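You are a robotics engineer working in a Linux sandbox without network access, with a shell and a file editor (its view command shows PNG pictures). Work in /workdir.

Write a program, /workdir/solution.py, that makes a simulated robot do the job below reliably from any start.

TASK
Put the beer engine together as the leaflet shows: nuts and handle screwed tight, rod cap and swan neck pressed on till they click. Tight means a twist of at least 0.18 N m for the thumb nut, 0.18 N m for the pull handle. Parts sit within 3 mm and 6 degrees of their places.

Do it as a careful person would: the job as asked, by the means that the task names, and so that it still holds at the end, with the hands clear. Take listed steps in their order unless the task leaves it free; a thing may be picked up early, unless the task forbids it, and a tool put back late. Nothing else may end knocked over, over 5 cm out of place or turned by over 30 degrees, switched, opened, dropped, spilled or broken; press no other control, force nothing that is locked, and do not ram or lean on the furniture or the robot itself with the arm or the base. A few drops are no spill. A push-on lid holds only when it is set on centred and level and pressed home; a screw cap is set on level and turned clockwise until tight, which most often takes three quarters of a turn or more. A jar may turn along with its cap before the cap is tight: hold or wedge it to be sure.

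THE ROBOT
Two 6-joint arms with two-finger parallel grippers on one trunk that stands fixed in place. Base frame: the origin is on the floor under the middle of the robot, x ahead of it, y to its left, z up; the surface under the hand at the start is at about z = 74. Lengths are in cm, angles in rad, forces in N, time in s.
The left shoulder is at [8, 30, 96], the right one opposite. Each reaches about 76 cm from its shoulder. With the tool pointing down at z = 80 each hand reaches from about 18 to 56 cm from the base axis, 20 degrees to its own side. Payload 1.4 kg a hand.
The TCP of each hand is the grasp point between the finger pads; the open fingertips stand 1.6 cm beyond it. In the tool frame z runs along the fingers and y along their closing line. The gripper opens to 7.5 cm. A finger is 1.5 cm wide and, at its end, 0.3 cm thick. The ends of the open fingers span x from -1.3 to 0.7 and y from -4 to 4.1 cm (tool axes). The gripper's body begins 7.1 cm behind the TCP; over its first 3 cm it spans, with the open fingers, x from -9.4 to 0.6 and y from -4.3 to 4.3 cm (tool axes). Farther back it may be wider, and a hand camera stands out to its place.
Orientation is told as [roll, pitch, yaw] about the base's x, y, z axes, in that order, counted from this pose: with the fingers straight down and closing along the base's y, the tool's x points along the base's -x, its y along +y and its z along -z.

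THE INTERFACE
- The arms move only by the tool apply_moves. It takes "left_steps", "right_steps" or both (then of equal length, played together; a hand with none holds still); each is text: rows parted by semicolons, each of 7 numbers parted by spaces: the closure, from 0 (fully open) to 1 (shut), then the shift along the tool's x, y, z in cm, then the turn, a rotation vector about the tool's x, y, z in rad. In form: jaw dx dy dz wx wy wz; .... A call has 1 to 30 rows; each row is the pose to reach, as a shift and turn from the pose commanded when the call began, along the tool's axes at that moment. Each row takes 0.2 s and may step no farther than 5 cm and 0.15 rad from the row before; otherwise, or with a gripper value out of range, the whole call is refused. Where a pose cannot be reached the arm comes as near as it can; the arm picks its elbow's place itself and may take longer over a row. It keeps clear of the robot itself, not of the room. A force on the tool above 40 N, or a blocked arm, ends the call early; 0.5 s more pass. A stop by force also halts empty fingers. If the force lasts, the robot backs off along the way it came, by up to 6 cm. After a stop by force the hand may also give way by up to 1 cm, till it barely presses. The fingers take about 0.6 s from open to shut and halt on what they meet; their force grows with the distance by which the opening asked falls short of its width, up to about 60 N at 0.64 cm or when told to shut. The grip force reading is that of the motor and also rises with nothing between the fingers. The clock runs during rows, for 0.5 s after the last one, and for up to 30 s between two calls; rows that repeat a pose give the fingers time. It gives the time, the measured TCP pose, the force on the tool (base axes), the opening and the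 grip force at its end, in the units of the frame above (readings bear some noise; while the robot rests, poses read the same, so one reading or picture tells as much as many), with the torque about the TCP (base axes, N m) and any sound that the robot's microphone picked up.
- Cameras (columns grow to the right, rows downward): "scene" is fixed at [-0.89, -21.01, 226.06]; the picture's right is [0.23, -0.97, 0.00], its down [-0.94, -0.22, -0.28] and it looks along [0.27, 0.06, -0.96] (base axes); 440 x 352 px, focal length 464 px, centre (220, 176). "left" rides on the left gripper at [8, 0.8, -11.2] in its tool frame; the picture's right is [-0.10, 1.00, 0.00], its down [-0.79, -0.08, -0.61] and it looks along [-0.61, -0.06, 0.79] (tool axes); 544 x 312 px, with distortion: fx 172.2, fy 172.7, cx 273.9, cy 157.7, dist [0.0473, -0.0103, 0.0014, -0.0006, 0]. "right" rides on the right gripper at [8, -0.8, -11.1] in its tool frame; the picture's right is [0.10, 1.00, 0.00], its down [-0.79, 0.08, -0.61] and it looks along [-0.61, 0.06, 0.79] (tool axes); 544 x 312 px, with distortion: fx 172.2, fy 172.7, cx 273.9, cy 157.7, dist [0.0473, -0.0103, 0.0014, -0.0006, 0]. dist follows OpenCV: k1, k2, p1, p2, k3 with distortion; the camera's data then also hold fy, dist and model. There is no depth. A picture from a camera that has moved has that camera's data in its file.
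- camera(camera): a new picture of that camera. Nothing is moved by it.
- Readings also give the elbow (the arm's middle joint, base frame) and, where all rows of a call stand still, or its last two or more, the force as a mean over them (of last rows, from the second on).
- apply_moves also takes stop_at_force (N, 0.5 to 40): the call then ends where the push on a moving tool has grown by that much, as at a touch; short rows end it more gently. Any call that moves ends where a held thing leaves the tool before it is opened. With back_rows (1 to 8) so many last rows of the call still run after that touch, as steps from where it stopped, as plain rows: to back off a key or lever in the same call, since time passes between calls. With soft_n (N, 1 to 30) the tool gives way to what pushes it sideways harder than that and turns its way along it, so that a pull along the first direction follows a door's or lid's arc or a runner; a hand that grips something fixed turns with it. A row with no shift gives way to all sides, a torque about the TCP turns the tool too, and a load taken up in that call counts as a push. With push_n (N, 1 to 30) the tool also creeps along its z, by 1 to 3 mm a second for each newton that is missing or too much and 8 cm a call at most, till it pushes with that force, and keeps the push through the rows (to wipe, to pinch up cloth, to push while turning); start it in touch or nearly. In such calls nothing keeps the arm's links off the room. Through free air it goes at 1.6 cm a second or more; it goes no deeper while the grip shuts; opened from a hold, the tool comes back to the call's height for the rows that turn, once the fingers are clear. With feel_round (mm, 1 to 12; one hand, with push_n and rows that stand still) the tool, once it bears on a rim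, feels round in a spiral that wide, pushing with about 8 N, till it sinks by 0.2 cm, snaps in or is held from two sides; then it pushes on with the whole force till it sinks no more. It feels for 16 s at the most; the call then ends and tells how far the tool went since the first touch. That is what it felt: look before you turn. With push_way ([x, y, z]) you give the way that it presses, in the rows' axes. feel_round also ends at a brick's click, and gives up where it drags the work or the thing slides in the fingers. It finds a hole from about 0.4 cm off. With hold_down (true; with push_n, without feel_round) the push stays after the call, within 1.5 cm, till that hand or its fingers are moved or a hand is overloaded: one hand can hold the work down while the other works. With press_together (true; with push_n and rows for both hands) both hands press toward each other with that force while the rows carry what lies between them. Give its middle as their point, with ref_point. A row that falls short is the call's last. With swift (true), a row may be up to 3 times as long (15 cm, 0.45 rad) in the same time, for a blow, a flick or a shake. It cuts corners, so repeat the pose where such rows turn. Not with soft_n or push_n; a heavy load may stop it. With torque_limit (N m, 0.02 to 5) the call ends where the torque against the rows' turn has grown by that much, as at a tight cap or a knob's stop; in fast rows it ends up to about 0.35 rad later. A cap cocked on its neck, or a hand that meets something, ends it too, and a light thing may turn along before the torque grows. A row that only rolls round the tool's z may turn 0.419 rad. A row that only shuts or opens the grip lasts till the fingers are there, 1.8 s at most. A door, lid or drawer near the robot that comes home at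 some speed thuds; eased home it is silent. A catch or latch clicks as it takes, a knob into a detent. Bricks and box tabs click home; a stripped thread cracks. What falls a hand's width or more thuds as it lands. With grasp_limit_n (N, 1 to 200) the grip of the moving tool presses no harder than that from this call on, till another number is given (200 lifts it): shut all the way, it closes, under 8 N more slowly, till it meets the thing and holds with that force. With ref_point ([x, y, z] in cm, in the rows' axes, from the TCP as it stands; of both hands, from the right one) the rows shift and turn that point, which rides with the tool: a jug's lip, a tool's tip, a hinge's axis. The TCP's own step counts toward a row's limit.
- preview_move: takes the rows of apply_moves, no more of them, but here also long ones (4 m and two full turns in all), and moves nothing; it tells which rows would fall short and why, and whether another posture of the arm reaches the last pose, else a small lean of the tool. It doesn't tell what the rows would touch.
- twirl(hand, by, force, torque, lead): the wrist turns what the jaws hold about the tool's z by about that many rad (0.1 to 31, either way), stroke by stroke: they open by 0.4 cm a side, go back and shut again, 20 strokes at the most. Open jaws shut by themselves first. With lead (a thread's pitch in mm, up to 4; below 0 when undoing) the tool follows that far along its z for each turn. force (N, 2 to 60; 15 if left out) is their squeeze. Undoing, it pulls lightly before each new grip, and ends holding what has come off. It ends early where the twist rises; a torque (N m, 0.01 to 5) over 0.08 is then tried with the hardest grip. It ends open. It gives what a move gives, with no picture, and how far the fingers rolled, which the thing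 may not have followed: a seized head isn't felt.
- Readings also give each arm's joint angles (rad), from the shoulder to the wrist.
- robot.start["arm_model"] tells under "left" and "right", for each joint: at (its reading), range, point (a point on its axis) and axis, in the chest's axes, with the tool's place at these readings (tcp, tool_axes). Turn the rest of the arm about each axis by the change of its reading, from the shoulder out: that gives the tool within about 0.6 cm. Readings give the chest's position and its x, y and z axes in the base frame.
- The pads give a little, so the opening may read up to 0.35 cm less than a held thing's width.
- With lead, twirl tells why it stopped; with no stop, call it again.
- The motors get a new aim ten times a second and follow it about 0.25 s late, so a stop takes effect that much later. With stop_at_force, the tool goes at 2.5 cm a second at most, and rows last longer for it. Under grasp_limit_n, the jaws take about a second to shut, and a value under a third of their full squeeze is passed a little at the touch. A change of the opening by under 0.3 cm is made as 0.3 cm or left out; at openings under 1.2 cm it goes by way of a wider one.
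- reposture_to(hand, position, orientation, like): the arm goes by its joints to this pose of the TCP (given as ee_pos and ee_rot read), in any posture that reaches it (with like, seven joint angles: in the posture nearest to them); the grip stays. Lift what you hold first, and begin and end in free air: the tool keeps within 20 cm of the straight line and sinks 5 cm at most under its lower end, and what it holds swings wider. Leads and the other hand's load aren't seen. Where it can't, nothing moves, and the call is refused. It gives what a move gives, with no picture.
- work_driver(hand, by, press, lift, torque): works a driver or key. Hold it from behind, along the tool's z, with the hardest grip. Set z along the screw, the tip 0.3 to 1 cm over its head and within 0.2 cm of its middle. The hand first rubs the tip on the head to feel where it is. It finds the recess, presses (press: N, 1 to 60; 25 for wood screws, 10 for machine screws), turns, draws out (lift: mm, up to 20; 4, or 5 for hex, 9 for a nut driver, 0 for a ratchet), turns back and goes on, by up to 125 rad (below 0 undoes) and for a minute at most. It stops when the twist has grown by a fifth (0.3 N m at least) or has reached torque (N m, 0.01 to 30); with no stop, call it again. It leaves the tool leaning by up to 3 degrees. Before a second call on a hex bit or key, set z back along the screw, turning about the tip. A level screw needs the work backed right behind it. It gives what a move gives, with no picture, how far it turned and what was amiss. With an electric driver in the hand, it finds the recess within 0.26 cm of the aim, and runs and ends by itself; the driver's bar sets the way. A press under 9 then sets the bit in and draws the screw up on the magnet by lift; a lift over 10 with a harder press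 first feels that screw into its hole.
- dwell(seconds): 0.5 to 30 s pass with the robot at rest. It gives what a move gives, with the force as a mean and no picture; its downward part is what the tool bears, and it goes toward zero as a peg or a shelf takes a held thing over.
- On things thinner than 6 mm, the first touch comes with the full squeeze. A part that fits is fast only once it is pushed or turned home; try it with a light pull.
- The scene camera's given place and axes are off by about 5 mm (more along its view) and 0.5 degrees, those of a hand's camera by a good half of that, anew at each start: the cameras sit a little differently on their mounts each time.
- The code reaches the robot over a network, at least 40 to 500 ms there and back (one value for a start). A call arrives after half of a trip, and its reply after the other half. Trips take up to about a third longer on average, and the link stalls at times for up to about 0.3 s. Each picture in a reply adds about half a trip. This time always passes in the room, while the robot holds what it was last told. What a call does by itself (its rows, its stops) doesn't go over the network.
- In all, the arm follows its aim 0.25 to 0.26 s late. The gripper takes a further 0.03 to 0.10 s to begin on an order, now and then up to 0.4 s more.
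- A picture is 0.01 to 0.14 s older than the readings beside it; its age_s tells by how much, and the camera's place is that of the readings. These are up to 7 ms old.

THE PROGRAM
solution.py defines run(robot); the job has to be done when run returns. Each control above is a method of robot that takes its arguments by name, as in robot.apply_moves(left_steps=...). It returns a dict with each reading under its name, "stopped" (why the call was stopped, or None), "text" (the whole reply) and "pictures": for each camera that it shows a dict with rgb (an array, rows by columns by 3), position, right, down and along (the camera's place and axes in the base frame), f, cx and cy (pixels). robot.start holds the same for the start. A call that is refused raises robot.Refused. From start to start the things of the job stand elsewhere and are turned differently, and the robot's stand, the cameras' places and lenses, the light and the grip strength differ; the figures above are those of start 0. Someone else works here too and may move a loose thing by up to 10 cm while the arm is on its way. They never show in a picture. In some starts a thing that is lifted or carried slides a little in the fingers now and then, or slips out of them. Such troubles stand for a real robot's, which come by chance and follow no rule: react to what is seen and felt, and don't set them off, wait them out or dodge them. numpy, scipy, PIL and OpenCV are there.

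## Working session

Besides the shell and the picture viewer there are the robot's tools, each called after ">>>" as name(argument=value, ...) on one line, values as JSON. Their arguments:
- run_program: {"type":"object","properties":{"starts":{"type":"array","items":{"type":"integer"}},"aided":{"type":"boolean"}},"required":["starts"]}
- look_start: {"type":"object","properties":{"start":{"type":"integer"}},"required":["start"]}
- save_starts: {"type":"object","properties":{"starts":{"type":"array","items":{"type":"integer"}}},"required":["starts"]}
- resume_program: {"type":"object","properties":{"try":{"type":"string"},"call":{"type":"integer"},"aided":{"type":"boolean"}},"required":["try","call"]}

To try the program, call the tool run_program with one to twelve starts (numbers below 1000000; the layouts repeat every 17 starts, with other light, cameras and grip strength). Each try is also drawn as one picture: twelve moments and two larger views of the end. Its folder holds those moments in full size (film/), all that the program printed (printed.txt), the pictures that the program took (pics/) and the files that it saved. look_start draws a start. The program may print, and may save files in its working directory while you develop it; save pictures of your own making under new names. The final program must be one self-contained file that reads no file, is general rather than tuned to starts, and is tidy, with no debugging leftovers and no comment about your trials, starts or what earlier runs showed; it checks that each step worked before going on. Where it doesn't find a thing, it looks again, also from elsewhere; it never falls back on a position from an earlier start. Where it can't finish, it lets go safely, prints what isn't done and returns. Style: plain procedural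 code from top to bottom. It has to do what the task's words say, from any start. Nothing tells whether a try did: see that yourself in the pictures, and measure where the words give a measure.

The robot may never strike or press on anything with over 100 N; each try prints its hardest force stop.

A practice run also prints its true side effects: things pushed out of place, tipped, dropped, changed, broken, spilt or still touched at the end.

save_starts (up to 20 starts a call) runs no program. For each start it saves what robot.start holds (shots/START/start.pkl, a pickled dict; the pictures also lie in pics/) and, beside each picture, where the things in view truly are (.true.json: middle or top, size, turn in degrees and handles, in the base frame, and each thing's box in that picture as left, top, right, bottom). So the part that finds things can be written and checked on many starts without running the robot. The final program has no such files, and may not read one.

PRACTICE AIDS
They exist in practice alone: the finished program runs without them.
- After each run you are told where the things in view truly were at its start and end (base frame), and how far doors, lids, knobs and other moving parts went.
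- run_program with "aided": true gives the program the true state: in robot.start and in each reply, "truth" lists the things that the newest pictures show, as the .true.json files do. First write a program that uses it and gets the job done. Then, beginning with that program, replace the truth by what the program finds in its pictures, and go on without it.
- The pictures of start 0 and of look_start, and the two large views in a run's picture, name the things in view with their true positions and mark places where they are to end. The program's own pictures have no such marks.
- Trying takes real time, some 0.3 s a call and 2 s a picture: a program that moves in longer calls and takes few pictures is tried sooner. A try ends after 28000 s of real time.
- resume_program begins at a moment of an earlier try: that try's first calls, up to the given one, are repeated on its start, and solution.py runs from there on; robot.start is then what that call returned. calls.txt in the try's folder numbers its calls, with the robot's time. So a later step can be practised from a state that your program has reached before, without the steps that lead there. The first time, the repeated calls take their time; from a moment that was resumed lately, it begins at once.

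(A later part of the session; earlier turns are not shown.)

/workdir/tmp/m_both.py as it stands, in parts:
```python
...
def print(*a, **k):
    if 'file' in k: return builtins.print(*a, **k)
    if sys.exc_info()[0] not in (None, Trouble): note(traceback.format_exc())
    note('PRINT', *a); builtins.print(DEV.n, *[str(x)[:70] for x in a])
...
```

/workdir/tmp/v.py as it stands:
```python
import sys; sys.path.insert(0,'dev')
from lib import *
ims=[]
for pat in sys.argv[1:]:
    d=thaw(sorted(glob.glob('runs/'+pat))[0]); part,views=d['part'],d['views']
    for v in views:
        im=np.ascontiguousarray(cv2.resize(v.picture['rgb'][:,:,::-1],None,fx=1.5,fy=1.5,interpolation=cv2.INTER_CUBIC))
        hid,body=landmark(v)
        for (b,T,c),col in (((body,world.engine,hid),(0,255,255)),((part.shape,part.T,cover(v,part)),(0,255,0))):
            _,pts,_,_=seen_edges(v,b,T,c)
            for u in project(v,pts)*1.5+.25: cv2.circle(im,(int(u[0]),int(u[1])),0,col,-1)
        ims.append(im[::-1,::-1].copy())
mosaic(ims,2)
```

View /workdir/tmp/a.png

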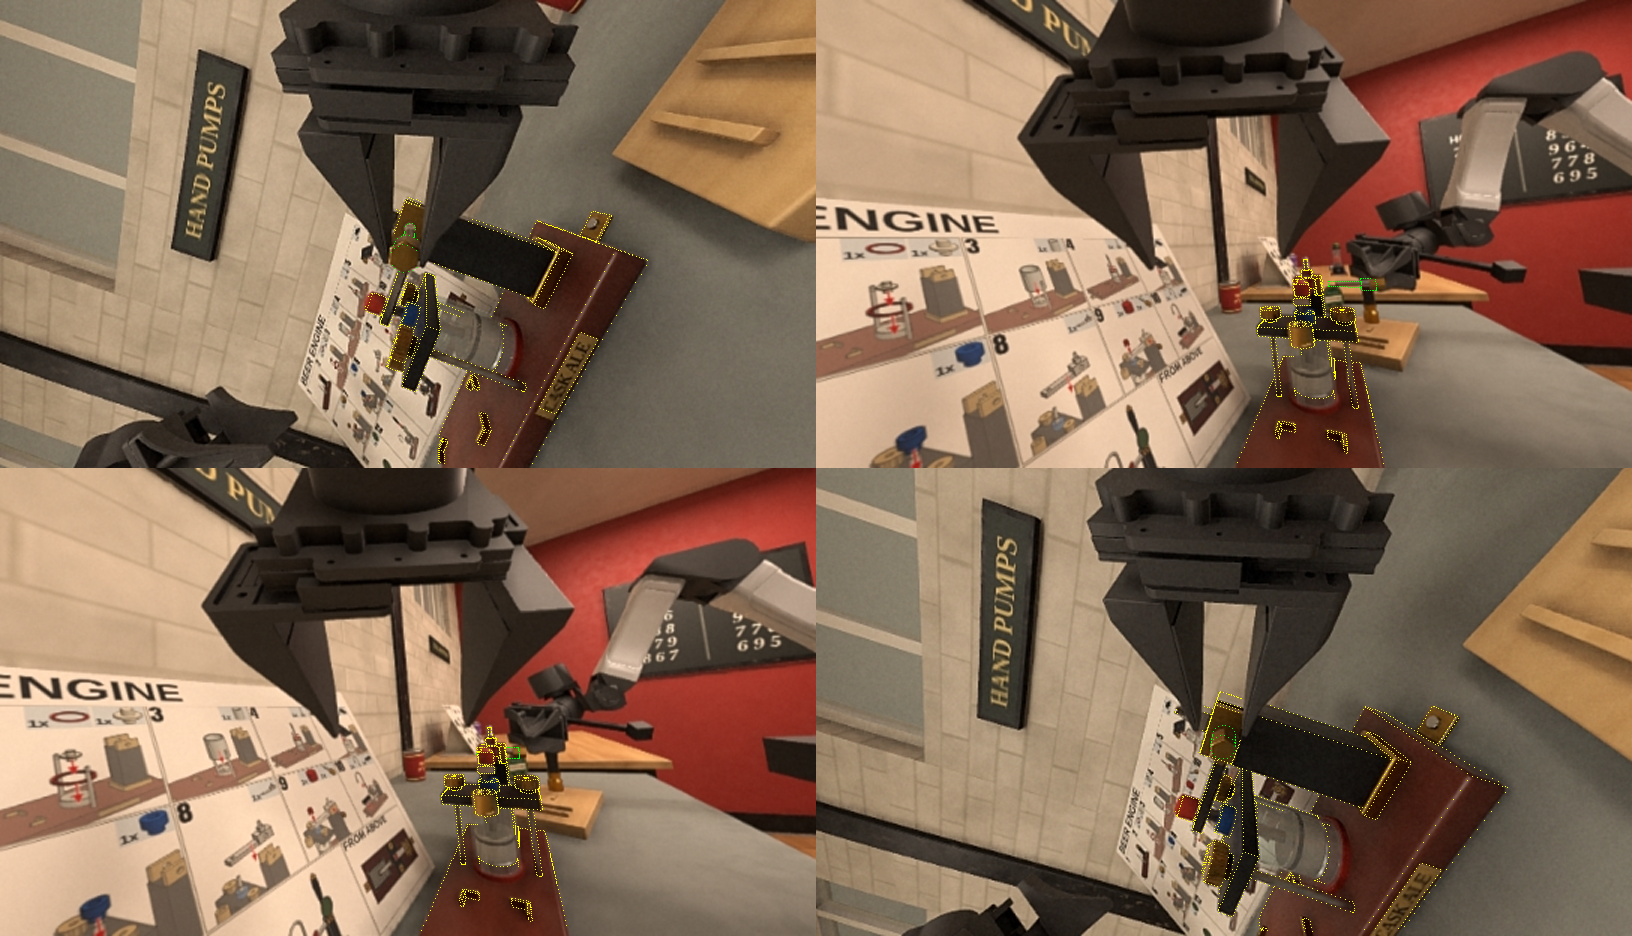

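```bash
cd /workdir && cat src/30_vision.py; cat dev/remeasure.py; cat dev/hooks.py
```

```text
# ---------------------------------------------------------------- pictures

def smoothed(rgb):
    return cv2.GaussianBlur(rgb.astype("f4"), (0, 0), 0.7) + 8


def prepare(picture):
    """A picture with its lens, its told pose and its colour gradients."""
    tone = 16 * np.sqrt(smoothed(picture["rgb"]))
    gx = cv2.Scharr(tone, -1, 1, 0, scale=1 / 32)
    gy = cv2.Scharr(tone, -1, 0, 1, scale=1 / 32)
    xx, xy, yy = (gx * gx).sum(2), (gx * gy).sum(2), (gy * gy).sum(2)
    grain = float(np.percentile(xx + yy, 35))
    slant = np.dstack([xx - yy, 2 * xy]) / (xx + yy + 8 * grain + 3)[..., None]
    axes = Rotation.from_matrix(np.stack([picture[k] for k in ("right", "down", "along")], 1)).as_matrix()
    return SimpleNamespace(
        rgb=picture["rgb"], gx=np.int16(64 * gx), gy=np.int16(64 * gy), grain=grain, slant=slant,
        size=np.array(tone.shape[1::-1]), T=pose(picture["position"], axes),
        focal=np.float32([picture["f"], picture.get("fy", picture["f"])]),
        centre=np.float32([picture["cx"], picture["cy"]]) - 0.5, dist=np.float32(picture.get("dist", np.zeros(5))))


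def lens(view, local):
    """Pixels of points given in the camera's frame; points out of sight land far outside."""
    z = np.maximum(local[..., 2], 1e-3)
    x, y = local[..., 0] / z, local[..., 1] / z
    r = x * x + y * y
    k1, k2, p1, p2, k3 = view.dist
    gain = 1 + r * (k1 + r * (k2 + r * k3))
    bent = np.stack([x * gain + 2 * p1 * x * y + p2 * (r + 2 * x * x),
                     y * gain + p1 * (r + 2 * y * y) + 2 * p2 * x * y], -1)
    return np.where((r < 3.6)[..., None], bent * view.focal + view.centre, -999)


def project(view, points):
    camera = view.T.astype(points.dtype)
    return lens(view, (points - camera[:3, 3]) @ camera[:3, :3])


def inside(view, pixels, border=2):
    return np.all((pixels >= border) & (pixels <= view.size - 1 - border), -1)


def sample(image, pixels):
    """Image values at pixels given as rows x columns x 2."""
    return cv2.remap(image, pixels.astype("f4"), None, cv2.INTER_LINEAR)


def seen_edges(view, body, T, cover=None):
    """The edge points of a shape that this view shows: index, place, pixel and normal in the picture."""
    eye = view.T[:3, 3]
    points, tangents, real = outline(body, carry(inverse(T), [eye])[0])
    points, tangents = carry(T, points), tangents @ T[:3, :3].T
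    pixels = project(view, points)
    run = project(view, points + 0.02 * tangents) - pixels
    depth = length(points - eye)
    keep = np.flatnonzero(real & inside(view, pixels, 3) & (length(run) * depth > 0.006 * view.focal[0]))
    if len(keep):
        hits = first_hits(gather([(body, T)]), eye, points[keep], -0.02).min(0)
        if cover is not None:
            hits = np.minimum(hits, first_hits(cover, eye, points[keep], 0.1).min(0) + 0.25 / depth[keep])
        keep = keep[hits > 1 - 0.03 / depth[keep]]
    return keep, points[keep], pixels[keep], unit(run[keep]) @ np.array([[0, 1], [-1, 0]])


def find_edges(view, pixels, normals, reach):
    """Looks along each normal for the picture's edge; gives its offset in pixels and a weight."""
    offsets = np.arange(-np.ceil(2 * reach) - 1, np.ceil(2 * reach) + 2) / 2
    tangents = normals @ np.array([[0, 1], [-1, 0]])
    spots = pixels[:, None] + offsets[:, None] * normals[:, None]
    gx, gy = (sum(sample(g, spots + s * tangents[:, None]) / 192 for s in (-1, 0, 1)) for g in (view.gx, view.gy))
    across = np.sum((gx * normals[:, :1, None] + gy * normals[:, 1:, None]) ** 2, 2)
    along = np.sum((gx * tangents[:, :1, None] + gy * tangents[:, 1:, None]) ** 2, 2)
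    power = np.sqrt(across)
    left, middle, right = power[:, :-2], power[:, 1:-1], power[:, 2:]
    clear = (np.maximum(across - 3 * along, 0) / (across + 5 * view.grain + 3))[:, 1:-1]
    merit = clear * ((middle >= left) & (middle > right)) * middle ** 0.3 * np.exp(-(offsets[1:-1] / reach) ** 2)
    pick = np.arange(len(pixels)), merit.argmax(1)
    curve = np.minimum(left - 2 * middle + right, -1e-6)[pick]
    found = offsets[1:-1][pick[1]] + np.clip(0.25 * (left - right)[pick] / curve, -0.25, 0.25)
    return found, clear[pick] * (merit[pick] > 0)


def pixel_slopes(view, points, pixels, frame):
    """How the pixels move with a shift and turn of the points in the frame's axes (n x 2 x 6)."""
    axes = frame[:3, :3].T
    moves = np.concatenate([np.broadcast_to(axes[:, None], (3,) + points.shape),
                            np.cross(axes[:, None], points - frame[:3, 3])])
    return np.moveaxis(project(view, points + 1e-4 * moves) - pixels, 0, -1) / 1e-4


def agreement(view, pixels, normals, blur=0.0):
    """How well the picture's edges run across the normals at these pixels, from -1 to 1 each."""
    field = cv2.GaussianBlur(view.slant, (0, 0), blur) if blur else view.slant
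    doubled = np.stack([normals[..., 0] ** 2 - normals[..., 1] ** 2, 2 * normals[..., 0] * normals[..., 1]], -1)
    return np.sum(sample(field, pixels) * doubled, -1)


def moved(T, frame, step):
    """A pose after a shift and turn that are given in the frame."""
    return frame @ twist(step) @ inverse(frame) @ T


def refine(pairs, frame, start, reaches):
    """Moves shapes onto the edges of pictures by robust least squares.

    Each pair is a view, the solids that may hide things in it, a shape, its pose and its play. The
    unknowns x have a standard normal prior, and move the shape against that view by play @ x in the frame.
    """
    x = np.array(start, float)
    for reach in reaches:
        rows = [np.zeros((0, len(x) + 3))]
        for number, (view, cover, body, T, play) in enumerate(pairs):
            _, points, pixels, normals = seen_edges(view, body, moved(T, frame, play @ x), cover)
            if len(points):
                slope = pixel_slopes(view, points, pixels, frame @ pose((play @ x)[:3]))
                rows.append(np.column_stack([np.einsum("ni,nij->nj", normals, slope) @ play,
                                             *find_edges(view, pixels, normals, reach), [number] * len(points)]))
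        rows = np.vstack(rows)
        A, (offsets, clear, owner), step = rows[:, :-3], rows[:, -3:].T, 0 * x
        for scale in (0.7 * reach, 0.45 * reach, 0.3 * reach):
            weights = 0.6 * clear / (1 + ((offsets - A @ step) / scale) ** 2) ** 2 / max(1, reach / 2) ** 2
            known = A.T @ (A * weights[:, None]) + np.eye(len(x))
            step = np.linalg.solve(known, A.T @ (weights * offsets) - x)
        x += step
    support = np.bincount(owner.astype(int), clear * np.exp(-((offsets - A @ step) / 0.9) ** 2), len(pairs))
    counts = np.bincount(owner.astype(int), minlength=len(pairs))
    return SimpleNamespace(x=x, doubt=np.linalg.inv(known), counts=counts, scores=support / (counts + 8),
                           count=counts.sum(), score=support.sum() / (counts.sum() + 8))


def ray_play(view, body, T, frame):
    """A shift along the sight line that stands for the doubt about how large a shape looks."""
    way = carry(T, [body.edges[:, :3].mean(0)])[0] - view.T[:3, 3]
    return np.r_[0.07 * way @ frame[:3, :3] / np.ptp(body.edges[:, :3], axis=0).max(), 0, 0, 0]


def fit(sights, body, T, frame, play, tries=3, loose=False):
    """Searches the prior's range for the pose that suits the (view, cover) pairs best and refines it.

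    A loose fit does not trust the shape's apparent size. The result holds the play that is left.
    """
    play = np.diag(play)[:, np.array(play) > 0] if np.ndim(play) == 1 else play
    n, seen = play.shape[1], []
    for view, cover in sights:
        _, points, pixels, normals = seen_edges(view, body, T, cover)
        thin = slice(None, None, len(points) // 250 + 1)
        if len(points):
            seen.append((view, points[thin], normals[thin],
                         pixel_slopes(view, points[thin], pixels[thin], frame) @ play))
    starts = [np.zeros(n)]
    sway = max([np.median(length(np.einsum("ni,nij->nj", normals, slope))) for _, _, normals, slope in seen] + [0])
    if sway > 0.8 and tries > 1:
        chance = np.random.default_rng(0)
        crowd = chance.normal(0, 1.2, (900, n))
        for blur, scatter in ((min(sway / 4, 3), 0.4), (min(sway / 8, 2), 0.2), (0.7, 0)):
            moves = moved(np.eye(4), frame, crowd @ play.T)
            merit = np.hstack([agreement(view, project(view, carry(moves, points)), normals, blur)
                               for view, points, normals, _ in seen]).mean(1)
            best = crowd[np.argsort(-merit * np.exp(-0.01 * np.sum(crowd ** 2, 1)))[:60]]
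            crowd = np.vstack([best, np.repeat(best, 12, 0) + chance.normal(0, scatter, (720, n))])
        for x in best:
            apart = [np.sqrt(np.mean((seen[0][3] @ (x - other)) ** 2)) for other in starts[1:]]
            if len(starts) < tries and min(apart + [9]) > 1.5:
                starts.append(x)
    pairs = [(view, cover, body, T, np.hstack([play, np.outer(ray_play(view, body, T, frame), loose * own)]))
             for (view, cover), own in zip(sights, np.eye(len(sights)))]
    found = max((refine(pairs, frame, np.r_[x, np.zeros(len(sights))], (4, 2.5, 1.6)) for x in starts),
                key=lambda f: f.score * np.exp(-0.01 * f.x @ f.x))
    found = refine(pairs, frame, found.x, (1.6, 1.4))
    found.T, found.play = moved(T, frame, play @ found.x[:n]), play @ np.linalg.cholesky(found.doubt[:n, :n])
    return found
# remeasure.py runglob part [n] : replays the first n measurements of a part with the present src
exec(open("/workdir/dev/lib.py").read())
note=snap=lambda *a,**k: None
name=sys.argv[2]; N=int(sys.argv[3]) if len(sys.argv)>3 else 5
if len(sys.argv)>4: exec(sys.argv[4])
for run in sorted(glob.glob('runs/'+sys.argv[1])):
    L=open(run+'/log.txt').read().split('\n')
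    g=[l for l in L if 'CHECK rod cap' in l or 'CHECK gland' in l or 'CHECK cylinder head' in l or 'CHECK inlet' in l]
    gauge=np.mean([np.array(re.search(r'est-true \[(.*?)\]',l)[1].split(),float) for l in g if 'est-true' in l],0)
    fs=sorted(glob.glob(f'{run}/ck/*_v_measure_{name}*'))[:N]; out=[]; keepst=None
    for i,f in enumerate(fs):
        d=thaw(f); part,views,sup=d['part'],d['views'],d['support']; arm=views[0].arm; E=world.engine[:3,:3].T
        t=[t for t in DEV.last if t['name']==part.name]
        if not t: continue
        t=min(t,key=lambda t: length(t['centre']-centre_of(part)[:3,3]))
        err=lambda: E@(centre_of(part)[:3,3]-t['centre']-gauge)
        tilt=lambda: np.degrees(np.arccos(min(part.T[2,2],1)))
        old=err(); oldt=tilt()
        if keepst is None:
            part.in_hand=inverse(part.move.G)
            for a in world.arms: a.stand=a.base
        else:
            part.in_hand,part.score,st=keepst
            for a,s in zip(world.arms,st): a.stand=s
        pics={v.arm.side:v.picture for v in views}
        call=lambda n,camera: {'pictures':pics}
        if keepst is None: check_load(arm); check_load(arm)
        r=measure(arm,sup,afresh=keepst is None,bearing=arm.bearing>0)
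        keepst=part.in_hand,part.score,[a.stand for a in world.arms]
        if i in (0,len(fs)-1): out.append(f"{DEV.n} old{old[:2]} t{oldt:.0f} new{err()[:2]} t{tilt():.0f} tt{t['tilt']} sc{r.scores.round(2)}")
    print(run[-2:],re.sub(r' +',' ',' | '.join(out)).replace('0.','.'),flush=True)


# ================================================================ DEV LAYER
import os, pickle, time, traceback, copy, glob
np.set_printoptions(precision=2, suppress=True, linewidth=200)
DEV = SimpleNamespace(n=0, t=0, log=None, truth={}, t0=time.time(), snaps=0, quiet=False)
BOSS=[(57.4,-13),(52.5,16),(51.6,17.2),(63,8),(58.5,3),(62,-3),(57.5,8),(56.5,-2),(60,7),(62.5,-2),(57.5,3),(57,-13),(56,1),(57,7),(62.5,9),(62.5,-12),(62.5,-13)]

def note(*a):
    if DEV.log is None: DEV.log = open('log.txt', 'a')
    print(f'[{DEV.n} {DEV.t:.0f}s {time.time()-DEV.t0:.0f}r]', *a, file=DEV.log, flush=True)

def six(T):
    v = untwist(T); return f'{v[:3]} {np.degrees(v[3:]).round(1)}'

def eng(T):
    L = inverse(world.engine) @ T
    return f'{L[:3,3]} z{np.degrees(L[:2,2]).round(1)} yaw{np.degrees(heading(L)):.1f}'

def keep_truth(r):
    tr = r.get('truth') if isinstance(r, dict) else None
    if tr:
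        tr = tr['things'] if isinstance(tr, dict) else tr
        DEV.last = tr
        for name in {t['name'] for t in tr}:
            new = [t for t in tr if t['name'] == name]
            old = DEV.truth.get(name, [])
            if name == 'thumb nut' and len(new) == 1 and old:
                old = sorted(old, key=lambda t: -length(np.array(t['centre']) - new[0]['centre']))
                if len(old) == 2 or length(np.array(old[0]['centre']) - new[0]['centre']) > 1: new = new + old[:1]
            DEV.truth[name] = new

def truth_of(part):
    c = centre_of(part)[:3, 3]
    ts = [t for t in getattr(DEV, 'last', []) if t['name'] == part.name]
    if not ts: return ''
    t = min(ts, key=lambda t: length(t['centre'] - c))
    return f"est-true {c - t['centre']} true tilt {t['tilt']} yaw {t['yaw']} (est {np.degrees(heading(part.T)):.0f}) z {t['foot_top_z']}"

_call = call
def call(name, **a):
    r = _call(name, **a)
    DEV.n += 1; DEV.t = r.get('t', DEV.t); keep_truth(r)
    if name != 'camera':
        side = 'left' if 'left_steps' in a or a.get('hand') == 'left' else 'right'; arm = world.arms[side == 'right']
        opts = {k: v for k, v in a.items() if not k.endswith('_steps')}
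        rows = a.get(side + '_steps', '').count(';') + 1
        extra = [l for l in r['text'].split('\n') if l.strip() and not l.startswith(('t:', 'left_', 'right_', 'chest')) and 'joints allow' not in l]
        if not DEV.quiet or r['stopped']:
            note('  .', side[0], rows, opts or '', 'at', (inverse(world.engine) @ now(arm))[:3, 3] if hasattr(world, 'engine') else '', 'F', arm.force.round().astype(int), 'w', arm.width, *(['grip', r[side + '_finger_force']] * (rows == 1 and 'grasp_limit_n' in a and a['grasp_limit_n'] < 100 and DEV.n < 200)), r['stopped'] or '', ' '.join(extra)[:260])
    return r

_prepare = prepare
def prepare(picture):
    v = _prepare(picture); v.picture = picture; return v

def crop(view, focus, half, drawn=(), n=360):
    eye = view.T[:3, 3]; d = unit(focus - eye); r = unit(np.cross(d, EZ)); dn = np.cross(d, r); D = length(focus - eye)
    g = np.linspace(-half, half, n); P = focus + g[None, :, None] * r + g[:, None, None] * dn
    uv = project(view, P).astype('f4')
    im = cv2.remap(view.picture['rgb'][:, :, ::-1], uv[..., 0], uv[..., 1], cv2.INTER_LANCZOS4)
    im = np.ascontiguousarray((255 * (im / 255.) ** .7).astype('u1'))
    for k, (body, T, cov) in enumerate(drawn):
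        _, pts, _, _ = seen_edges(view, body, T, cov)
        for p in pts:
            w = (p - eye) * D / ((p - eye) @ d); u, v = (np.array([w @ r, w @ dn]) / half + 1) / 2 * (n - 1)
            if 0 <= u < n - 1 and 0 <= v < n - 1: im[int(v):int(v)+2, int(u):int(u)+2] = [(0, 255, 0), (0, 255, 255), (255, 0, 255), (255, 255, 0)][k % 4]
    return im

def snap(tag, views, focus, half, things=()):
    os.makedirs('snaps', exist_ok=True)
    ims = [crop(v, focus, half, [(BASE, world.engine, cover(v, BASE)) if t is BASE else (t.shape, t.T, cover(v, t)) for t in things if t is not None]) for v in views]
    im = np.ascontiguousarray(np.hstack(ims)); cv2.putText(im, f'{DEV.n} {tag}', (3, 13), 0, .45, (0, 255, 0), 1)
    DEV.snaps += 1
    cv2.imwrite(f'snaps/{DEV.n:04d}_{DEV.snaps%10}_{tag.replace(" ", "_")}.jpg', im, [1, 92])

def freeze(obj):
    class P(pickle.Pickler):
        def persistent_id(self, o):
            return ids.get(id(o))
    ids = {id(world.robot): ('robot',), id(BASE): ('BASE',), id(PEG_BOARD): ('PEG_BOARD',), id(PARTS_BLOCK): ('PARTS_BLOCK',)}
    for name, k in KINDS.items(): ids[id(k)] = ('kind', name); ids[id(k.shape)] = ('shape', name)
    def gather_views(o):
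        if isinstance(o, (list, tuple)): [gather_views(x) for x in o]
        elif isinstance(o, dict): [gather_views(x) for x in o.values()]
        elif hasattr(o, 'slant'):
            for f in ('gx', 'gy', 'slant'): ids[id(getattr(o, f))] = ('none',)
    gather_views(obj); gather_views(list(vars(world).values()))
    import io; b = io.BytesIO(); P(b).dump(obj); return b.getvalue()

def thaw(path, robot=None):
    class U(pickle.Unpickler):
        def persistent_load(self, k):
            return {'robot': lambda: robot, 'none': lambda: None, 'kind': lambda: KINDS[k[1]], 'shape': lambda: KINDS[k[1]].shape}.get(k[0], lambda: globals()[k[0]])()
    d = U(open(path, 'rb')).load()
    vars(world).clear(); vars(world).update(d['world']); DEV.n = d['n']; DEV.truth = d.get('truth', {}); DEV.last = d.get('last', [])
    def mend(o):
        if isinstance(o, (list, tuple)): [mend(x) for x in o]
        elif isinstance(o, dict): [mend(x) for x in o.values()]
        elif hasattr(o, 'slant') and o.slant is None:
            v = _prepare(o.picture)
            for f in ('rgb', 'gx', 'gy', 'slant'): setattr(o, f, getattr(v, f))
    vars(world).setdefault('chance', np.random.default_rng(0)); vars(world).setdefault('clicked', False); vars(world).setdefault('table', table_top((17, -76), (100, 76)))
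    for t in world.things:
        if getattr(t, 'kind', None): t.shape = t.kind.shape
    for a in world.arms:
        for k, v in dict(synced=9, bent=0, bearing=0, way_back=None).items(): vars(a).setdefault(k, v)
        a.balls = hand_balls(a.told)
    for t in world.things:
        for k, v in dict(failures=[], doubts=0, sure=True, score=.3, lift=(getattr(t, 'sunk', 0) + 2.5) * EZ, lean=.025 if getattr(t, 'sunk', 0) else .008).items(): vars(t).setdefault(k, v)
        if hasattr(t, 'move'): vars(t.move).setdefault('aside', np.zeros(3)); vars(t.move).setdefault('in_hand', t.in_hand)
    mend(d); return d

def keep(tag, **extra):
    os.makedirs('ck', exist_ok=True)
    open(f'ck/{DEV.n:04d}_{tag.replace(" ", "_")}.pkl', 'wb').write(freeze(dict(world=vars(world), n=DEV.n, truth=DEV.truth, last=getattr(DEV, 'last', []), **extra)))

def true_T(t):
    n=t['name']; c=np.array(t['centre'],float); R=spin(EZ,t['yaw']*DEG)
    if n not in KINDS: return pose((c[0],c[1],74))@R
    k=KINDS[n]
    if n=='pivot pin': R=R@SIDEWAYS
    elif t['tilt']>20: R=R@spin(EY,-t['tilt']*DEG)
    return pose(c)@R@pose(-k.middle)

def things_of(truth):
    out=[]
    for t in truth:
        k=KINDS.get(t['name'])
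        out.append(new_thing(t['name'],k.shape if k else {'peg board':PEG_BOARD,'parts block':PARTS_BLOCK}.get(t['name']) or shape([],unseen=box(-t['size'][0]/2,t['size'][0]/2,-t['size'][1]/2,t['size'][1]/2,0,t['size'][2],GLASS)),true_T(t)))
        sunk={'swan neck':1.8,'pull handle':1.4}.get(t['name'],0)
        if sunk: out[-1].lift=(sunk+2.5)*EZ; out[-1].lean=.025
    return out

def wrap_fn(name, after):
    if name not in globals(): return
    f = globals()[name]
    def g(*a, **k):
        r = f(*a, **k); after(r, *a, **k); return r
    globals()[name] = g

def _sight(r, view, part, *a, **k):
    note('sight', part.name, f'score {r.score:.2f}', r.counts, 'x', r.x.round(1), 'stand', (view.arm.stand @ inverse(view.arm.base))[:3, 3], truth_of(part))
    snap('sight ' + part.name, [view], centre_of(part)[:3, 3], max(2.5, .7 * part.kind.span.max()), [part])
    keep('v sight ' + part.name, views=[view], part=part)
wrap_fn('sight', _sight)
wrap_fn('sight_engine', lambda r, view: note('engine seen', view.arm.side, None if r is None else six(inverse(view.T) @ r)))

def _load(r, part, views, *a):
    view = views[0]
    if len(views) > 1: return
    note('load', part.name, f'score {r.score:.2f}', r.counts, 'x', r.x, truth_of(part))
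    snap('load ' + part.name, [view], centre_of(part)[:3, 3], max(2.5, .7 * part.kind.span.max()), [part])
    keep('v load ' + part.name, views=[view], part=part)
wrap_fn('find_in_hand', _load)

def _measure(r, arm, support=None, *a, **k):
    part = arm.load
    if k.get('afresh') and hasattr(DEV, 'G'): note('INHAND', part.name, six(pose((part.in_hand @ pose(part.kind.middle))[:3, 3] - (inverse(DEV.G) @ pose(part.kind.middle))[:3, 3], (part.in_hand @ DEV.G)[:3, :3])))
    note('measure', part.name, eng(part.T), 'scores', r.scores, r.counts, 'x', np.abs(r.x[:24]).reshape(4, 6).max(1).round(1), truth_of(part), ('| sup ' + eng(support.T)) if support else '')
    snap('measure ' + part.name, r.views, part.T[:3, 3], max(4, .55 * part.kind.span[:2].max()), [part, BASE, support])
    keep('v measure ' + part.name, views=r.views, part=part, support=support)
wrap_fn('measure', _measure)

def _plan(m, part, *a, **k):
    T = inverse(world.engine) @ m.place @ m.G; DEV.G = m.G
    note('PLAN', part.name, m.arm.side, f'score {m.score:.2f} final {m.final} width {m.width} tilt {np.degrees(np.arccos(np.clip(-T[2,2],-1,1))):.0f} az {np.degrees(np.arctan2(-T[0,2],T[1,2])):.0f} G', m.G[:3, 3])
wrap_fn('plan_move', _plan)

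def _sights(r, views, part):
    DEV.views = views; DEV.kept = len(r)
wrap_fn('seat_sights', _sights)
def _spout(r, part):
    note('SPOUT', round(np.degrees(r), 1), eng(part.T), DEV.kept, len(DEV.views), truth_of(part))
    keep('v spout', views=DEV.views, part=part)
wrap_fn('spout_angle', _spout)

def _seat(r, part):
    r.views = DEV.views
    note('CHECK', part.name, eng(part.T), 'scores', r.scores, truth_of(part))
    snap('check ' + part.name, r.views, centre_of(part)[:3, 3], max(4, .6 * part.kind.span.max()), [part, BASE])
    keep('v check ' + part.name, views=r.views, part=part)
wrap_fn('check_seat', _seat)

_play = play_rows
def play_rows(arm, aims, jaws=None, **o):
    before = arm.aim; r = _play(arm, aims, jaws, **o)
    with open('moves.txt', 'a') as f:
        print(DEV.n, int(arm.side == 'right'), int(arm.load is not None), len(aims), *np.r_[joints(arm.side, np.concatenate([before[None], aims])[-2]), joints(arm.side, arm.aim), joints(arm.side, arm.read), arm.force, arm.torque].round(5), file=f)
    return r
```

```bash
cd /workdir && cat > tmp/pin.py <<'E'
import glob,re,sys,numpy as np
k=int(sys.argv[1])
for run in sorted(glob.glob('runs/05[2-4]_*')):
    L=open(run+'/log.txt').read().split('\n'); on=False; out=[]; plan=''
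    g=[l for l in L if ('CHECK rod cap' in l or 'CHECK gland' in l or 'CHECK cylinder head' in l) and 'est-true' in l]
    if not g: continue
    et=lambda l: np.array(re.search(r'est-true \[(.*?)\]',l)[1].split(),float)
    gauge=np.mean([et(l) for l in g],0)
    for l in L:
        if f'STEP {k} ' in l: on=True
        if f'STEP {k+1} ' in l: on=False
        if not on: continue
        if 'PLAN' in l: plan=re.search(r'tilt.*az -?\d+',l)[0]
        if 'est-true' in l and ' sight ' not in l:
            tag=l.split('] ')[1][0]; e=et(l)-gauge
            sc=re.search(r'scores? (\[.*?\]|\S+)',l)[1]
            out.append(f"{tag}{e[0]:+.2f}"+(re.sub(' +',' ',sc) if tag=='C' else ''))
    print(run[5:].replace('_start',':'),plan.replace('tilt ',''),' '.join(out[:4]+['..']*(len(out)>6)+out[4:][-2:]).replace('0.','.'))
E
python3 tmp/pin.py 10
```

```text
052:18 71 az 47 l-.07 l-.41 m+.07 m+.10 .. m+.09 C+.10[.46 .41]
052:22 79 az 49 l-.05 l-.15 m-.12 m-.10 .. m-.01 C-.10[.37 .32]
052:23 67 az 46 l+.04 l-.35 m-.18 m-.17 .. m+.08 C+.07[.29 .47]
052:25 79 az 49 l-.33 l-.25 m-.06 m-.05 .. m+.06 C+.05[.37 .34]
052:30 75 az 48 l+.08 l+.19 m-.08 m-.08 .. m-.07 C+.08[.3 .32]
052:34 64 az 44 l+.36 l+.10 m-.01 m+.02 .. m+.05 C+.05[.2 .44]
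052:36 85 az 90 l-.13 l-.40 l-.27 m-.26 .. m-.12 C-.12[.37 .36]
052:37 56 az 53 l-.40 l+.13 m-.11 m-.12 .. m+.05 C+.00[.34 .43]
052:41 75 az 48 l+.43 l+.44 m-.04 m-.01 .. m+.01 C+.04[.49 .41]
052:44 75 az 48 l-.54 l-.27 m-.11 m-.12 .. m+.00 C-.16[.42 .37]
052:45 64 az 44 l+.10 l+.29 m-.19 m-.21 .. m-.08 C-.02[.27 .43]
052:48 82 az 50 l-.07 l-.07 m-.10 m-.07 .. m+.03 C+.03[.21 .3 ]
053:35 71 az 47 l-.05 l-.14 m-.20 m-.21 .. m+.38 C+.07[.38 .28]
053:38 71 az 47 l-.04 l+.13 m+.14 m+.05 .. m+.00 C-.05[.29 .36]
053:39 79 az 49 l-.02 l-.03 m+.05 m+.08 .. m+.12 C+.01[.6 .37]
053:40 67 az 46 l+.26 l-.12 m+.01 m-.04 .. m+.02 C+.05[.44 .34]
053:42 56 az 53 l+.12 l-.05 m-.06 m+.01 .. m+.07 C+.00[.58 .55]
053:43  
053:46 71 az 47 l+.14 l+.23 m-.19 m-.18 .. m-.01 C+.03[.28 .5 ]
053:47 75 az 48 l-.18 l-.28 m-.17 m-.03 .. m+.04 C+.01[.27 .38]
053:49 30 az 0 l+.41 l+.59 m+.61 m+.63 .. m-.05 C+.07[.3 .22]
053:50 67 az 46 l+.35 l+.18 m-.04 m+.09 .. m+.04 C+.13[.26 .27]
053:51 67 az 46 l+.38 l+.12 m-.04 m-.07 .. m-.01 C-.01[.32 .44]
053:53 75 az 48 l-.30 l-.18 m-.12 m-.07 .. m-.00 C-.03[.44 .37]
054:43 79 az 49 l+.18 l+.53 m+.98 m+.96 .. m+1.11 C+.97[.14 .17]
054:54 56 az 53 l-.23 l+.03 m-.02 m-.12 .. m+.02 C+.02[.38 .51]
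054:55 71 az 47 l-.11 l+.17 m+.14 m-.11 .. m-.15 C+.05[.17 .25]
054:56 79 az 49 l-.14 l-.03 m+.16 m+.03 .. m+.06 C-.02[.31 .35]
054:57 67 az 46 l+.02 l-.23 m-.13 m-.18 .. m+.17 C+.01[.23 .46]
054:59 56 az 53 l+.08 l+.09 m+.03 m-.02 .. m+.08 C+.04[.6 .39]
054:60 79 az 49 l+.02 l+.03 m-.03 m-.15 .. m-.09 C+.03[.57 .28]
054:61 71 az 47 l+.18 l+.22 m+.14 m+.06 .. m+.00 C-.09[.3 .39]
054:62 64 az 44 l+.01 l+.14 m-.11 m-.08 .. m-.17 C-.01[.36 .5 ]
054:65 82 az 50 l-.01 l-.23 m-.05 m+.04 .. m+.09 C+.07[.34 .32]
054:66 67 az 46 l+.01 l+.16 m-.03 m+.01 .. m+.00 C+.07[.36 .46]
054:67 67 az 46 l+.43 l+.47 m-.08 m-.14 .. m-.06 C+.10[.29 .45]
```

```bash
cd /workdir && python3 dev/lg.py 54:54 1100 1400 | cut -c1-135 | awk 'NR<16 || /PRINT|INHAND|SEATED|CHECK|PLAN|ATSEAT|AGAIN|stopped|held|load/'; python3 dev/lg.py 54:65 1012 1450 | cut -c1-135 | awk 'NR<14 || /PRINT|INHAND|SEATED|CHECK|PLAN|ATSEAT|AGAIN|stopped|held|load/'
```

```text
== 054_start54
1100 CHECK pump clip [8.61 -.09 15.97] z[-.1 .2] yaw-.3 sc [.34 .4] e-t [.47 .35 -.13] tt 6 z [89.9, 98.7]
1100 STEP 14 pull handle (420, 222)
1100 PLAN pull handle right score .54 final True width 3.64 tilt 70 az 55 G [-1.11 . 13.7]
1113 load .68 [137] e-t [-.07 .24 .04] tt 0 z [80.1, 99.1]
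1116 load .56 [135] e-t [.59 .03 -.1] tt 2 z [94.2, 113.4]
1118 engine seen right None
1118 INHAND pull handle [.3 .06 -.2] [-.3 1. .3]
1118 m [8.35 .2 20.25] z[1.6 -1.1] yaw144.8 sc [. .49 . .44 .5 .32] e-t [.43 -.16 -.13] tt 2 z [94.2, 113.4] 
1121 m [8.42 .31 19.4] z[.5 -.5] yaw144.5 sc [. .45 . .45 .5 .3] e-t [.44 -.06 -.08] tt 1 z [93.3, 112.4] 
1124 m [8.56 -.07 19.17] z[.2 -.] yaw145.0 sc [. .51 . .44 .47 .29] e-t [.43 -.04 .09] tt 0 z [93.0, 112.0] 
1130 m [8.68 .15 18.93] z[-.8 -.] yaw145.1 sc [. .49 . .44 .46 .27] e-t [.45 -.11 .05] tt 0 z [92.8, 111.8] 
1133 m [8.43 .19 19.01] z[.2 -.2] yaw145.1 sc [. .55 . .44 .49 .3] e-t [.46 -.22 -.06] tt 0 z [93.0, 112.0] 
1136 m [8.39 . 18.85] z[.1 .] yaw145.1 sc [. .57 . .45 .49 .3] e-t [.41 -.07 -.03] tt 0 z [92.8, 111.8] 
1142 m [8.51 .23 18.88] z[-.5 -.3] yaw145.1 sc [. .56 . .44 .46 .3] e-t [.49 -.08 .01] tt 0 z [92.8, 111.8] 
1217 PRINT pull handle: the pull handle has turned in the hand
1219 load .62 [127] e-t [.47 -.05 -.14] tt 0 z [95.4, 114.4]
1222 load .60 [127] e-t [.44 .13 -.14] tt 1 z [94.3, 113.4]
1224 INHAND pull handle [.26 .12 -.78] [-.5 8.8 1.6]
1324 SEATED pull handle .65 [9.06 .14 17.77] z[-.5 .2] yaw144.9
1335 CHECK pull handle [8.9 .18 17.8] z[-.2 -.4] yaw144.9 sc [.38] e-t [.41 .08 .03] tt 0 z [91.7, 110.7]
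1348 CHECK pull handle [8.95 .19 17.57] z[.1 -.4] yaw145.0 sc [.38] e-t [.43 .09 .1] tt 0 z [91.4, 110.4]
1361 CHECK pull handle [8.94 .22 17.39] z[. -.4] yaw145.0 sc [.31] e-t [.45 -. .11] tt 0 z [91.2, 110.2]
1365  . r 24 {'grasp_limit_n': 200} at [10.06 -.91 31.14] F [-5 -2 -2] w 3.4  the held thing left the tool  the held thing left the too
1365 PRINT pull handle: the right arm  the held thing left the tool
1375 ATSEAT pull handle [8.57 .05 17.15] z[.3 .6] yaw-.2 score .66 merit .55 e-t [.31 .49 -.16] tt 0 z [91.2, 110.2]
1375 AGAIN pull handle [62.5 -.7 100.6] tilt 1 yaw -90 merit .00 sure True err [.5 .4 -.1] tt 0 yaw -27.0 placed True
1383 CHECK pull handle [8.61 .06 17.28] z[.5 -.4] yaw-.2 sc [.37] e-t [.3 .35 .01] tt 0 z [91.2, 110.2]
1389 CHECK pull handle [8.97 .17 17.26] z[. -.5] yaw145.0 sc [.36] e-t [.39 .07 -.01] tt 0 z [91.2, 110.2]
1397 CHECK pull handle [8.98 .13 17.28] z[-. -.4] yaw145.0 sc [.38] e-t [.38 .07 .01] tt 0 z [91.2, 110.2]
1397 PRINT done
== 054_start65
1012 CHECK pump clip [8.57 .05 15.89] z[-.4 -.4] yaw-.1 sc [.49] e-t [.35 -.03 -.22] tt 4 z [89.9, 98.6]
1012 STEP 14 pull handle (379, 204)
1012 PLAN pull handle right score .54 final True width 3.64 tilt 70 az 55 G [-1.11 . 13.7]
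1024 load .62 [136] e-t [-.01 -.31 .21] tt 0 z [80.0, 99.0]
1028 load .58 [136] e-t [.15 -.8 .21] tt 4 z [94.7, 113.9]
1030 engine seen right None
1030 INHAND pull handle [.5 .06 -.06] [-.3 1.1 .4]
1030 m [7.36 .29 20.81] z[3.2 -1.7] yaw145.7 sc [. .62 . .43 .3 .25] e-t [.28 -.57 -.08] tt 4 z [94.7, 113.9] 
1033 m [7.93 -.27 19.59] z[.4 .4] yaw145.5 sc [. .64 . .44 .39 .26] e-t [.28 -.37 .01] tt 1 z [93.5, 112.6] 
1036 m [8.51 -.05 18.99] z[.1 .1] yaw145.4 sc [. .64 . .42 .38 .27] e-t [.34 -.61 -.08] tt 0 z [93.0, 112.0] 
1042 m [8.56 .22 18.93] z[-.2 -.6] yaw145.2 sc [. .64 . .43 .32 .26] e-t [.31 -.51 .05] tt 0 z [92.8, 111.8] 
1045 m [8.33 .24 19.09] z[.3 -.4] yaw145.2 sc [. .64 . .42 .43 .26] e-t [.26 -.47 -.08] tt 0 z [93.1, 112.1] 
1161 PRINT pull handle: the pull handle has turned in the hand
1163 load .65 [130] e-t [.38 -.71 -.03] tt 1 z [95.5, 114.6]
1166 load .59 [131] e-t [.3 -.71 -.13] tt 1 z [95.1, 114.2]
1168 INHAND pull handle [.68 .12 -.58] [-.4 9.2 1.5]
1319 PRINT pull handle: the pull handle has turned in the hand
1321 load .69 [126] e-t [.28 -.49 -.03] tt 1 z [95.5, 114.6]
1335 PLAN pull handle left score .57 final True width 3.64 tilt 70 az -0 G [-1.11 . 13.7]
1346 load .57 [156] e-t [-.02 -.52 -.] tt 0 z [76.5, 95.6]
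1349 load .65 [154] e-t [-.02 .31 .14] tt 1 z [94.2, 113.3]
1351 INHAND pull handle [.04 .01 .09] [-. -.4 -.4]
1373 SEATED pull handle .7 [8.51 .07 17.82] z[-.3 -.3] yaw90.1
1383 CHECK pull handle [8.81 -.07 17.8] z[-1. -.1] yaw90.2 sc [.47] e-t [.11 -.03 .02] tt 0 z [91.7, 110.7]
1396 CHECK pull handle [8.58 -.01 17.56] z[-.3 -.3] yaw90.0 sc [.49] e-t [.13 .07 .09] tt 0 z [91.4, 110.4]
1409 CHECK pull handle [8.59 -. 17.32] z[-.4 -.3] yaw90.0 sc [.45] e-t [.14 .08 .05] tt 0 z [91.2, 110.2]
1418 CHECK pull handle [8.59 -.01 17.31] z[-.4 -.3] yaw90.0 sc [.45] e-t [.14 .08 .04] tt 0 z [91.2, 110.2]
1423 CHECK pull handle [8.6 -.01 17.32] z[-.4 -.2] yaw90.0 sc [.45] e-t [.15 .08 .05] tt 0 z [91.2, 110.2]
1428 CHECK pull handle [8.59 -. 17.32] z[-.4 -.3] yaw90.0 sc [.46] e-t [.14 .08 .04] tt 0 z [91.2, 110.2]
1433 CHECK pull handle [8.6 . 17.32] z[-.4 -.3] yaw90.0 sc [.46] e-t [.15 .07 .04] tt 0 z [91.2, 110.2]
1438 CHECK pull handle [8.61 -.01 17.32] z[-.5 -.2] yaw90.0 sc [.45] e-t [.14 .08 .04] tt 0 z [91.2, 110.2]
1447 CHECK pull handle [8.61 -.01 17.32] z[-.4 -.2] yaw90.0 sc [.47] e-t [.15 .08 .05] tt 0 z [91.2, 110.2]
1447 PRINT done
```

```bash
cd /workdir && export OMP_NUM_THREADS=1; python3 tmp/v.py '054_start65/ck/1036_v_measure*' '054_start65/ck/1351_v_measure*'; cat src/75_calibrate.py
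```

```text
# ---------------------------------------------------------------- calibration

ARM_DOUBT = np.r_[np.array([0.8, 0.8, 0.8, 3, 3, 3]) * DEG, 0.3, 0.3, 0.3, 0.05, 0.05, 0.05, 0.004, 0.004, 0.004]
ENGINE_DOUBT = np.array([2, 2, 0, 0, 0, 2.5 * DEG])
SIGHT_DOUBT = np.array([0.13, 0.13, 0.1, 0.005, 0.005, 0.005])
PROBES = np.vstack([np.zeros(36), 1e-3 * np.eye(36)])


def find_mount(arm, views):
    """Finds how a camera truly sits on its hand from the edges of the fingers."""
    sights = [(SimpleNamespace(**{**vars(view), "T": arm.told}), None) for view in views]
    found = fit(sights, finger_shape(OPEN), np.eye(4), arm.told, np.repeat([0.3, 0.005], 3), 4)
    arm.mount = arm.seen_mount = inverse(found.T) @ arm.told


def arm_errors(arm, x):
    """An arm's joint offsets, base and camera mount for one or many sets of standard normal numbers.

    The readings are close to the truth in the arm's home pose, which ties the base to the offsets.
    """
    own = x[..., 6:21] if arm.side == "left" else x[..., 21:]
    offsets, base, mount = np.split(own * ARM_DOUBT, [6, 9], -1)
    home = links(arm.side, joints(arm.side, arm.home) + offsets)[-1]
    return offsets, pose(base + arm.home[:3, 3] - home[..., :3, 3]), arm.seen_mount @ twist(mount)


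def engine_from(arm, read, x):
    """The engine's pose in the frame of a hand's camera, by the calibration numbers x."""
    offsets, base, mount = arm_errors(arm, x)
    tool = base @ links(arm.side, joints(arm.side, read) + offsets)[-1]
    return inverse(tool @ mount) @ world.guess @ twist(x[..., :6] * ENGINE_DOUBT)


def sight_engine(view):
    """Finds the engine in a view and notes where the camera was; gives the camera's true pose or None."""
    guesses = engine_from(view.arm, view.read, world.errors + PROBES)
    slope = untwist(inverse(guesses[0]) @ guesses[1:]).T / 1e-3
    play = np.linalg.cholesky(slope @ world.doubt @ slope.T + np.diag((1.3 * SIGHT_DOUBT) ** 2))
    T, (hiding, body) = view.T @ guesses[0], landmark(view)
    found = fit([(view, hiding)], body, T, T, play, 5)
    world.sightings.pop(view.read.tobytes(), None)
    if found.score < 0.3 or found.count < 120:
        return None
    world.sightings[view.read.tobytes()] = view.arm, view.read, inverse(found.T) @ view.T
    return world.engine @ inverse(found.T) @ view.T


def calibrate():
    """Fits the engine's pose and the errors of both arms to all sightings of the engine."""
    for _ in range(3 if world.sightings else 0):
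        errors = np.stack([untwist(camera @ engine_from(arm, read, world.errors + PROBES)) / SIGHT_DOUBT
                           for arm, read, camera in world.sightings.values()], 1)
        errors /= np.sqrt(1 + np.mean(errors[0] ** 2, 1, keepdims=True) / 4 * (len(world.sightings) > 4))
        errors = errors.reshape(len(PROBES), -1)
        A = (errors[1:] - errors[0]).T / 1e-3
        world.doubt = np.linalg.inv(A.T @ A + np.eye(36))
        world.errors = world.errors - world.doubt @ (A.T @ errors[0] + world.errors)
    engine = world.guess @ twist(world.errors[:6] * ENGINE_DOUBT)
    for part in world.things:
        if part.placed:
            part.T = engine @ inverse(world.engine) @ part.T
    world.engine = engine
    for arm in world.arms:
        arm.offsets, arm.base, arm.mount = arm_errors(arm, world.errors)
        arm.stand = arm.base


def engine_views(arm, count, ranges, heights):
    """Pictures of the engine with the wrist turned in many ways."""
    tools, eyes = viewpoints(arm, world.engine[:3, 3] + 6 * EZ, ranges, heights, obstacles(arm=arm), (-40, 0, 40))
    if not len(tools):
        return []
    q = angles(arm, tools) * (2, 1, 1, 1, 1, 0.7)
    near = 1 / length(eyes - world.engine[:3, 3]) ** 2
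    chosen = [np.argmax(near / (1 + length(q - np.median(q, 0))))]
    while len(chosen) < count:
        chosen.append(np.argmax(near * length(q[:, None] - q[chosen]).min(1)))
    views = []
    while chosen:
        travel(arm, tools[chosen.pop(np.argmin(pace(tools[chosen], now(arm))))])
        views.append(look(arm))
    return views
```

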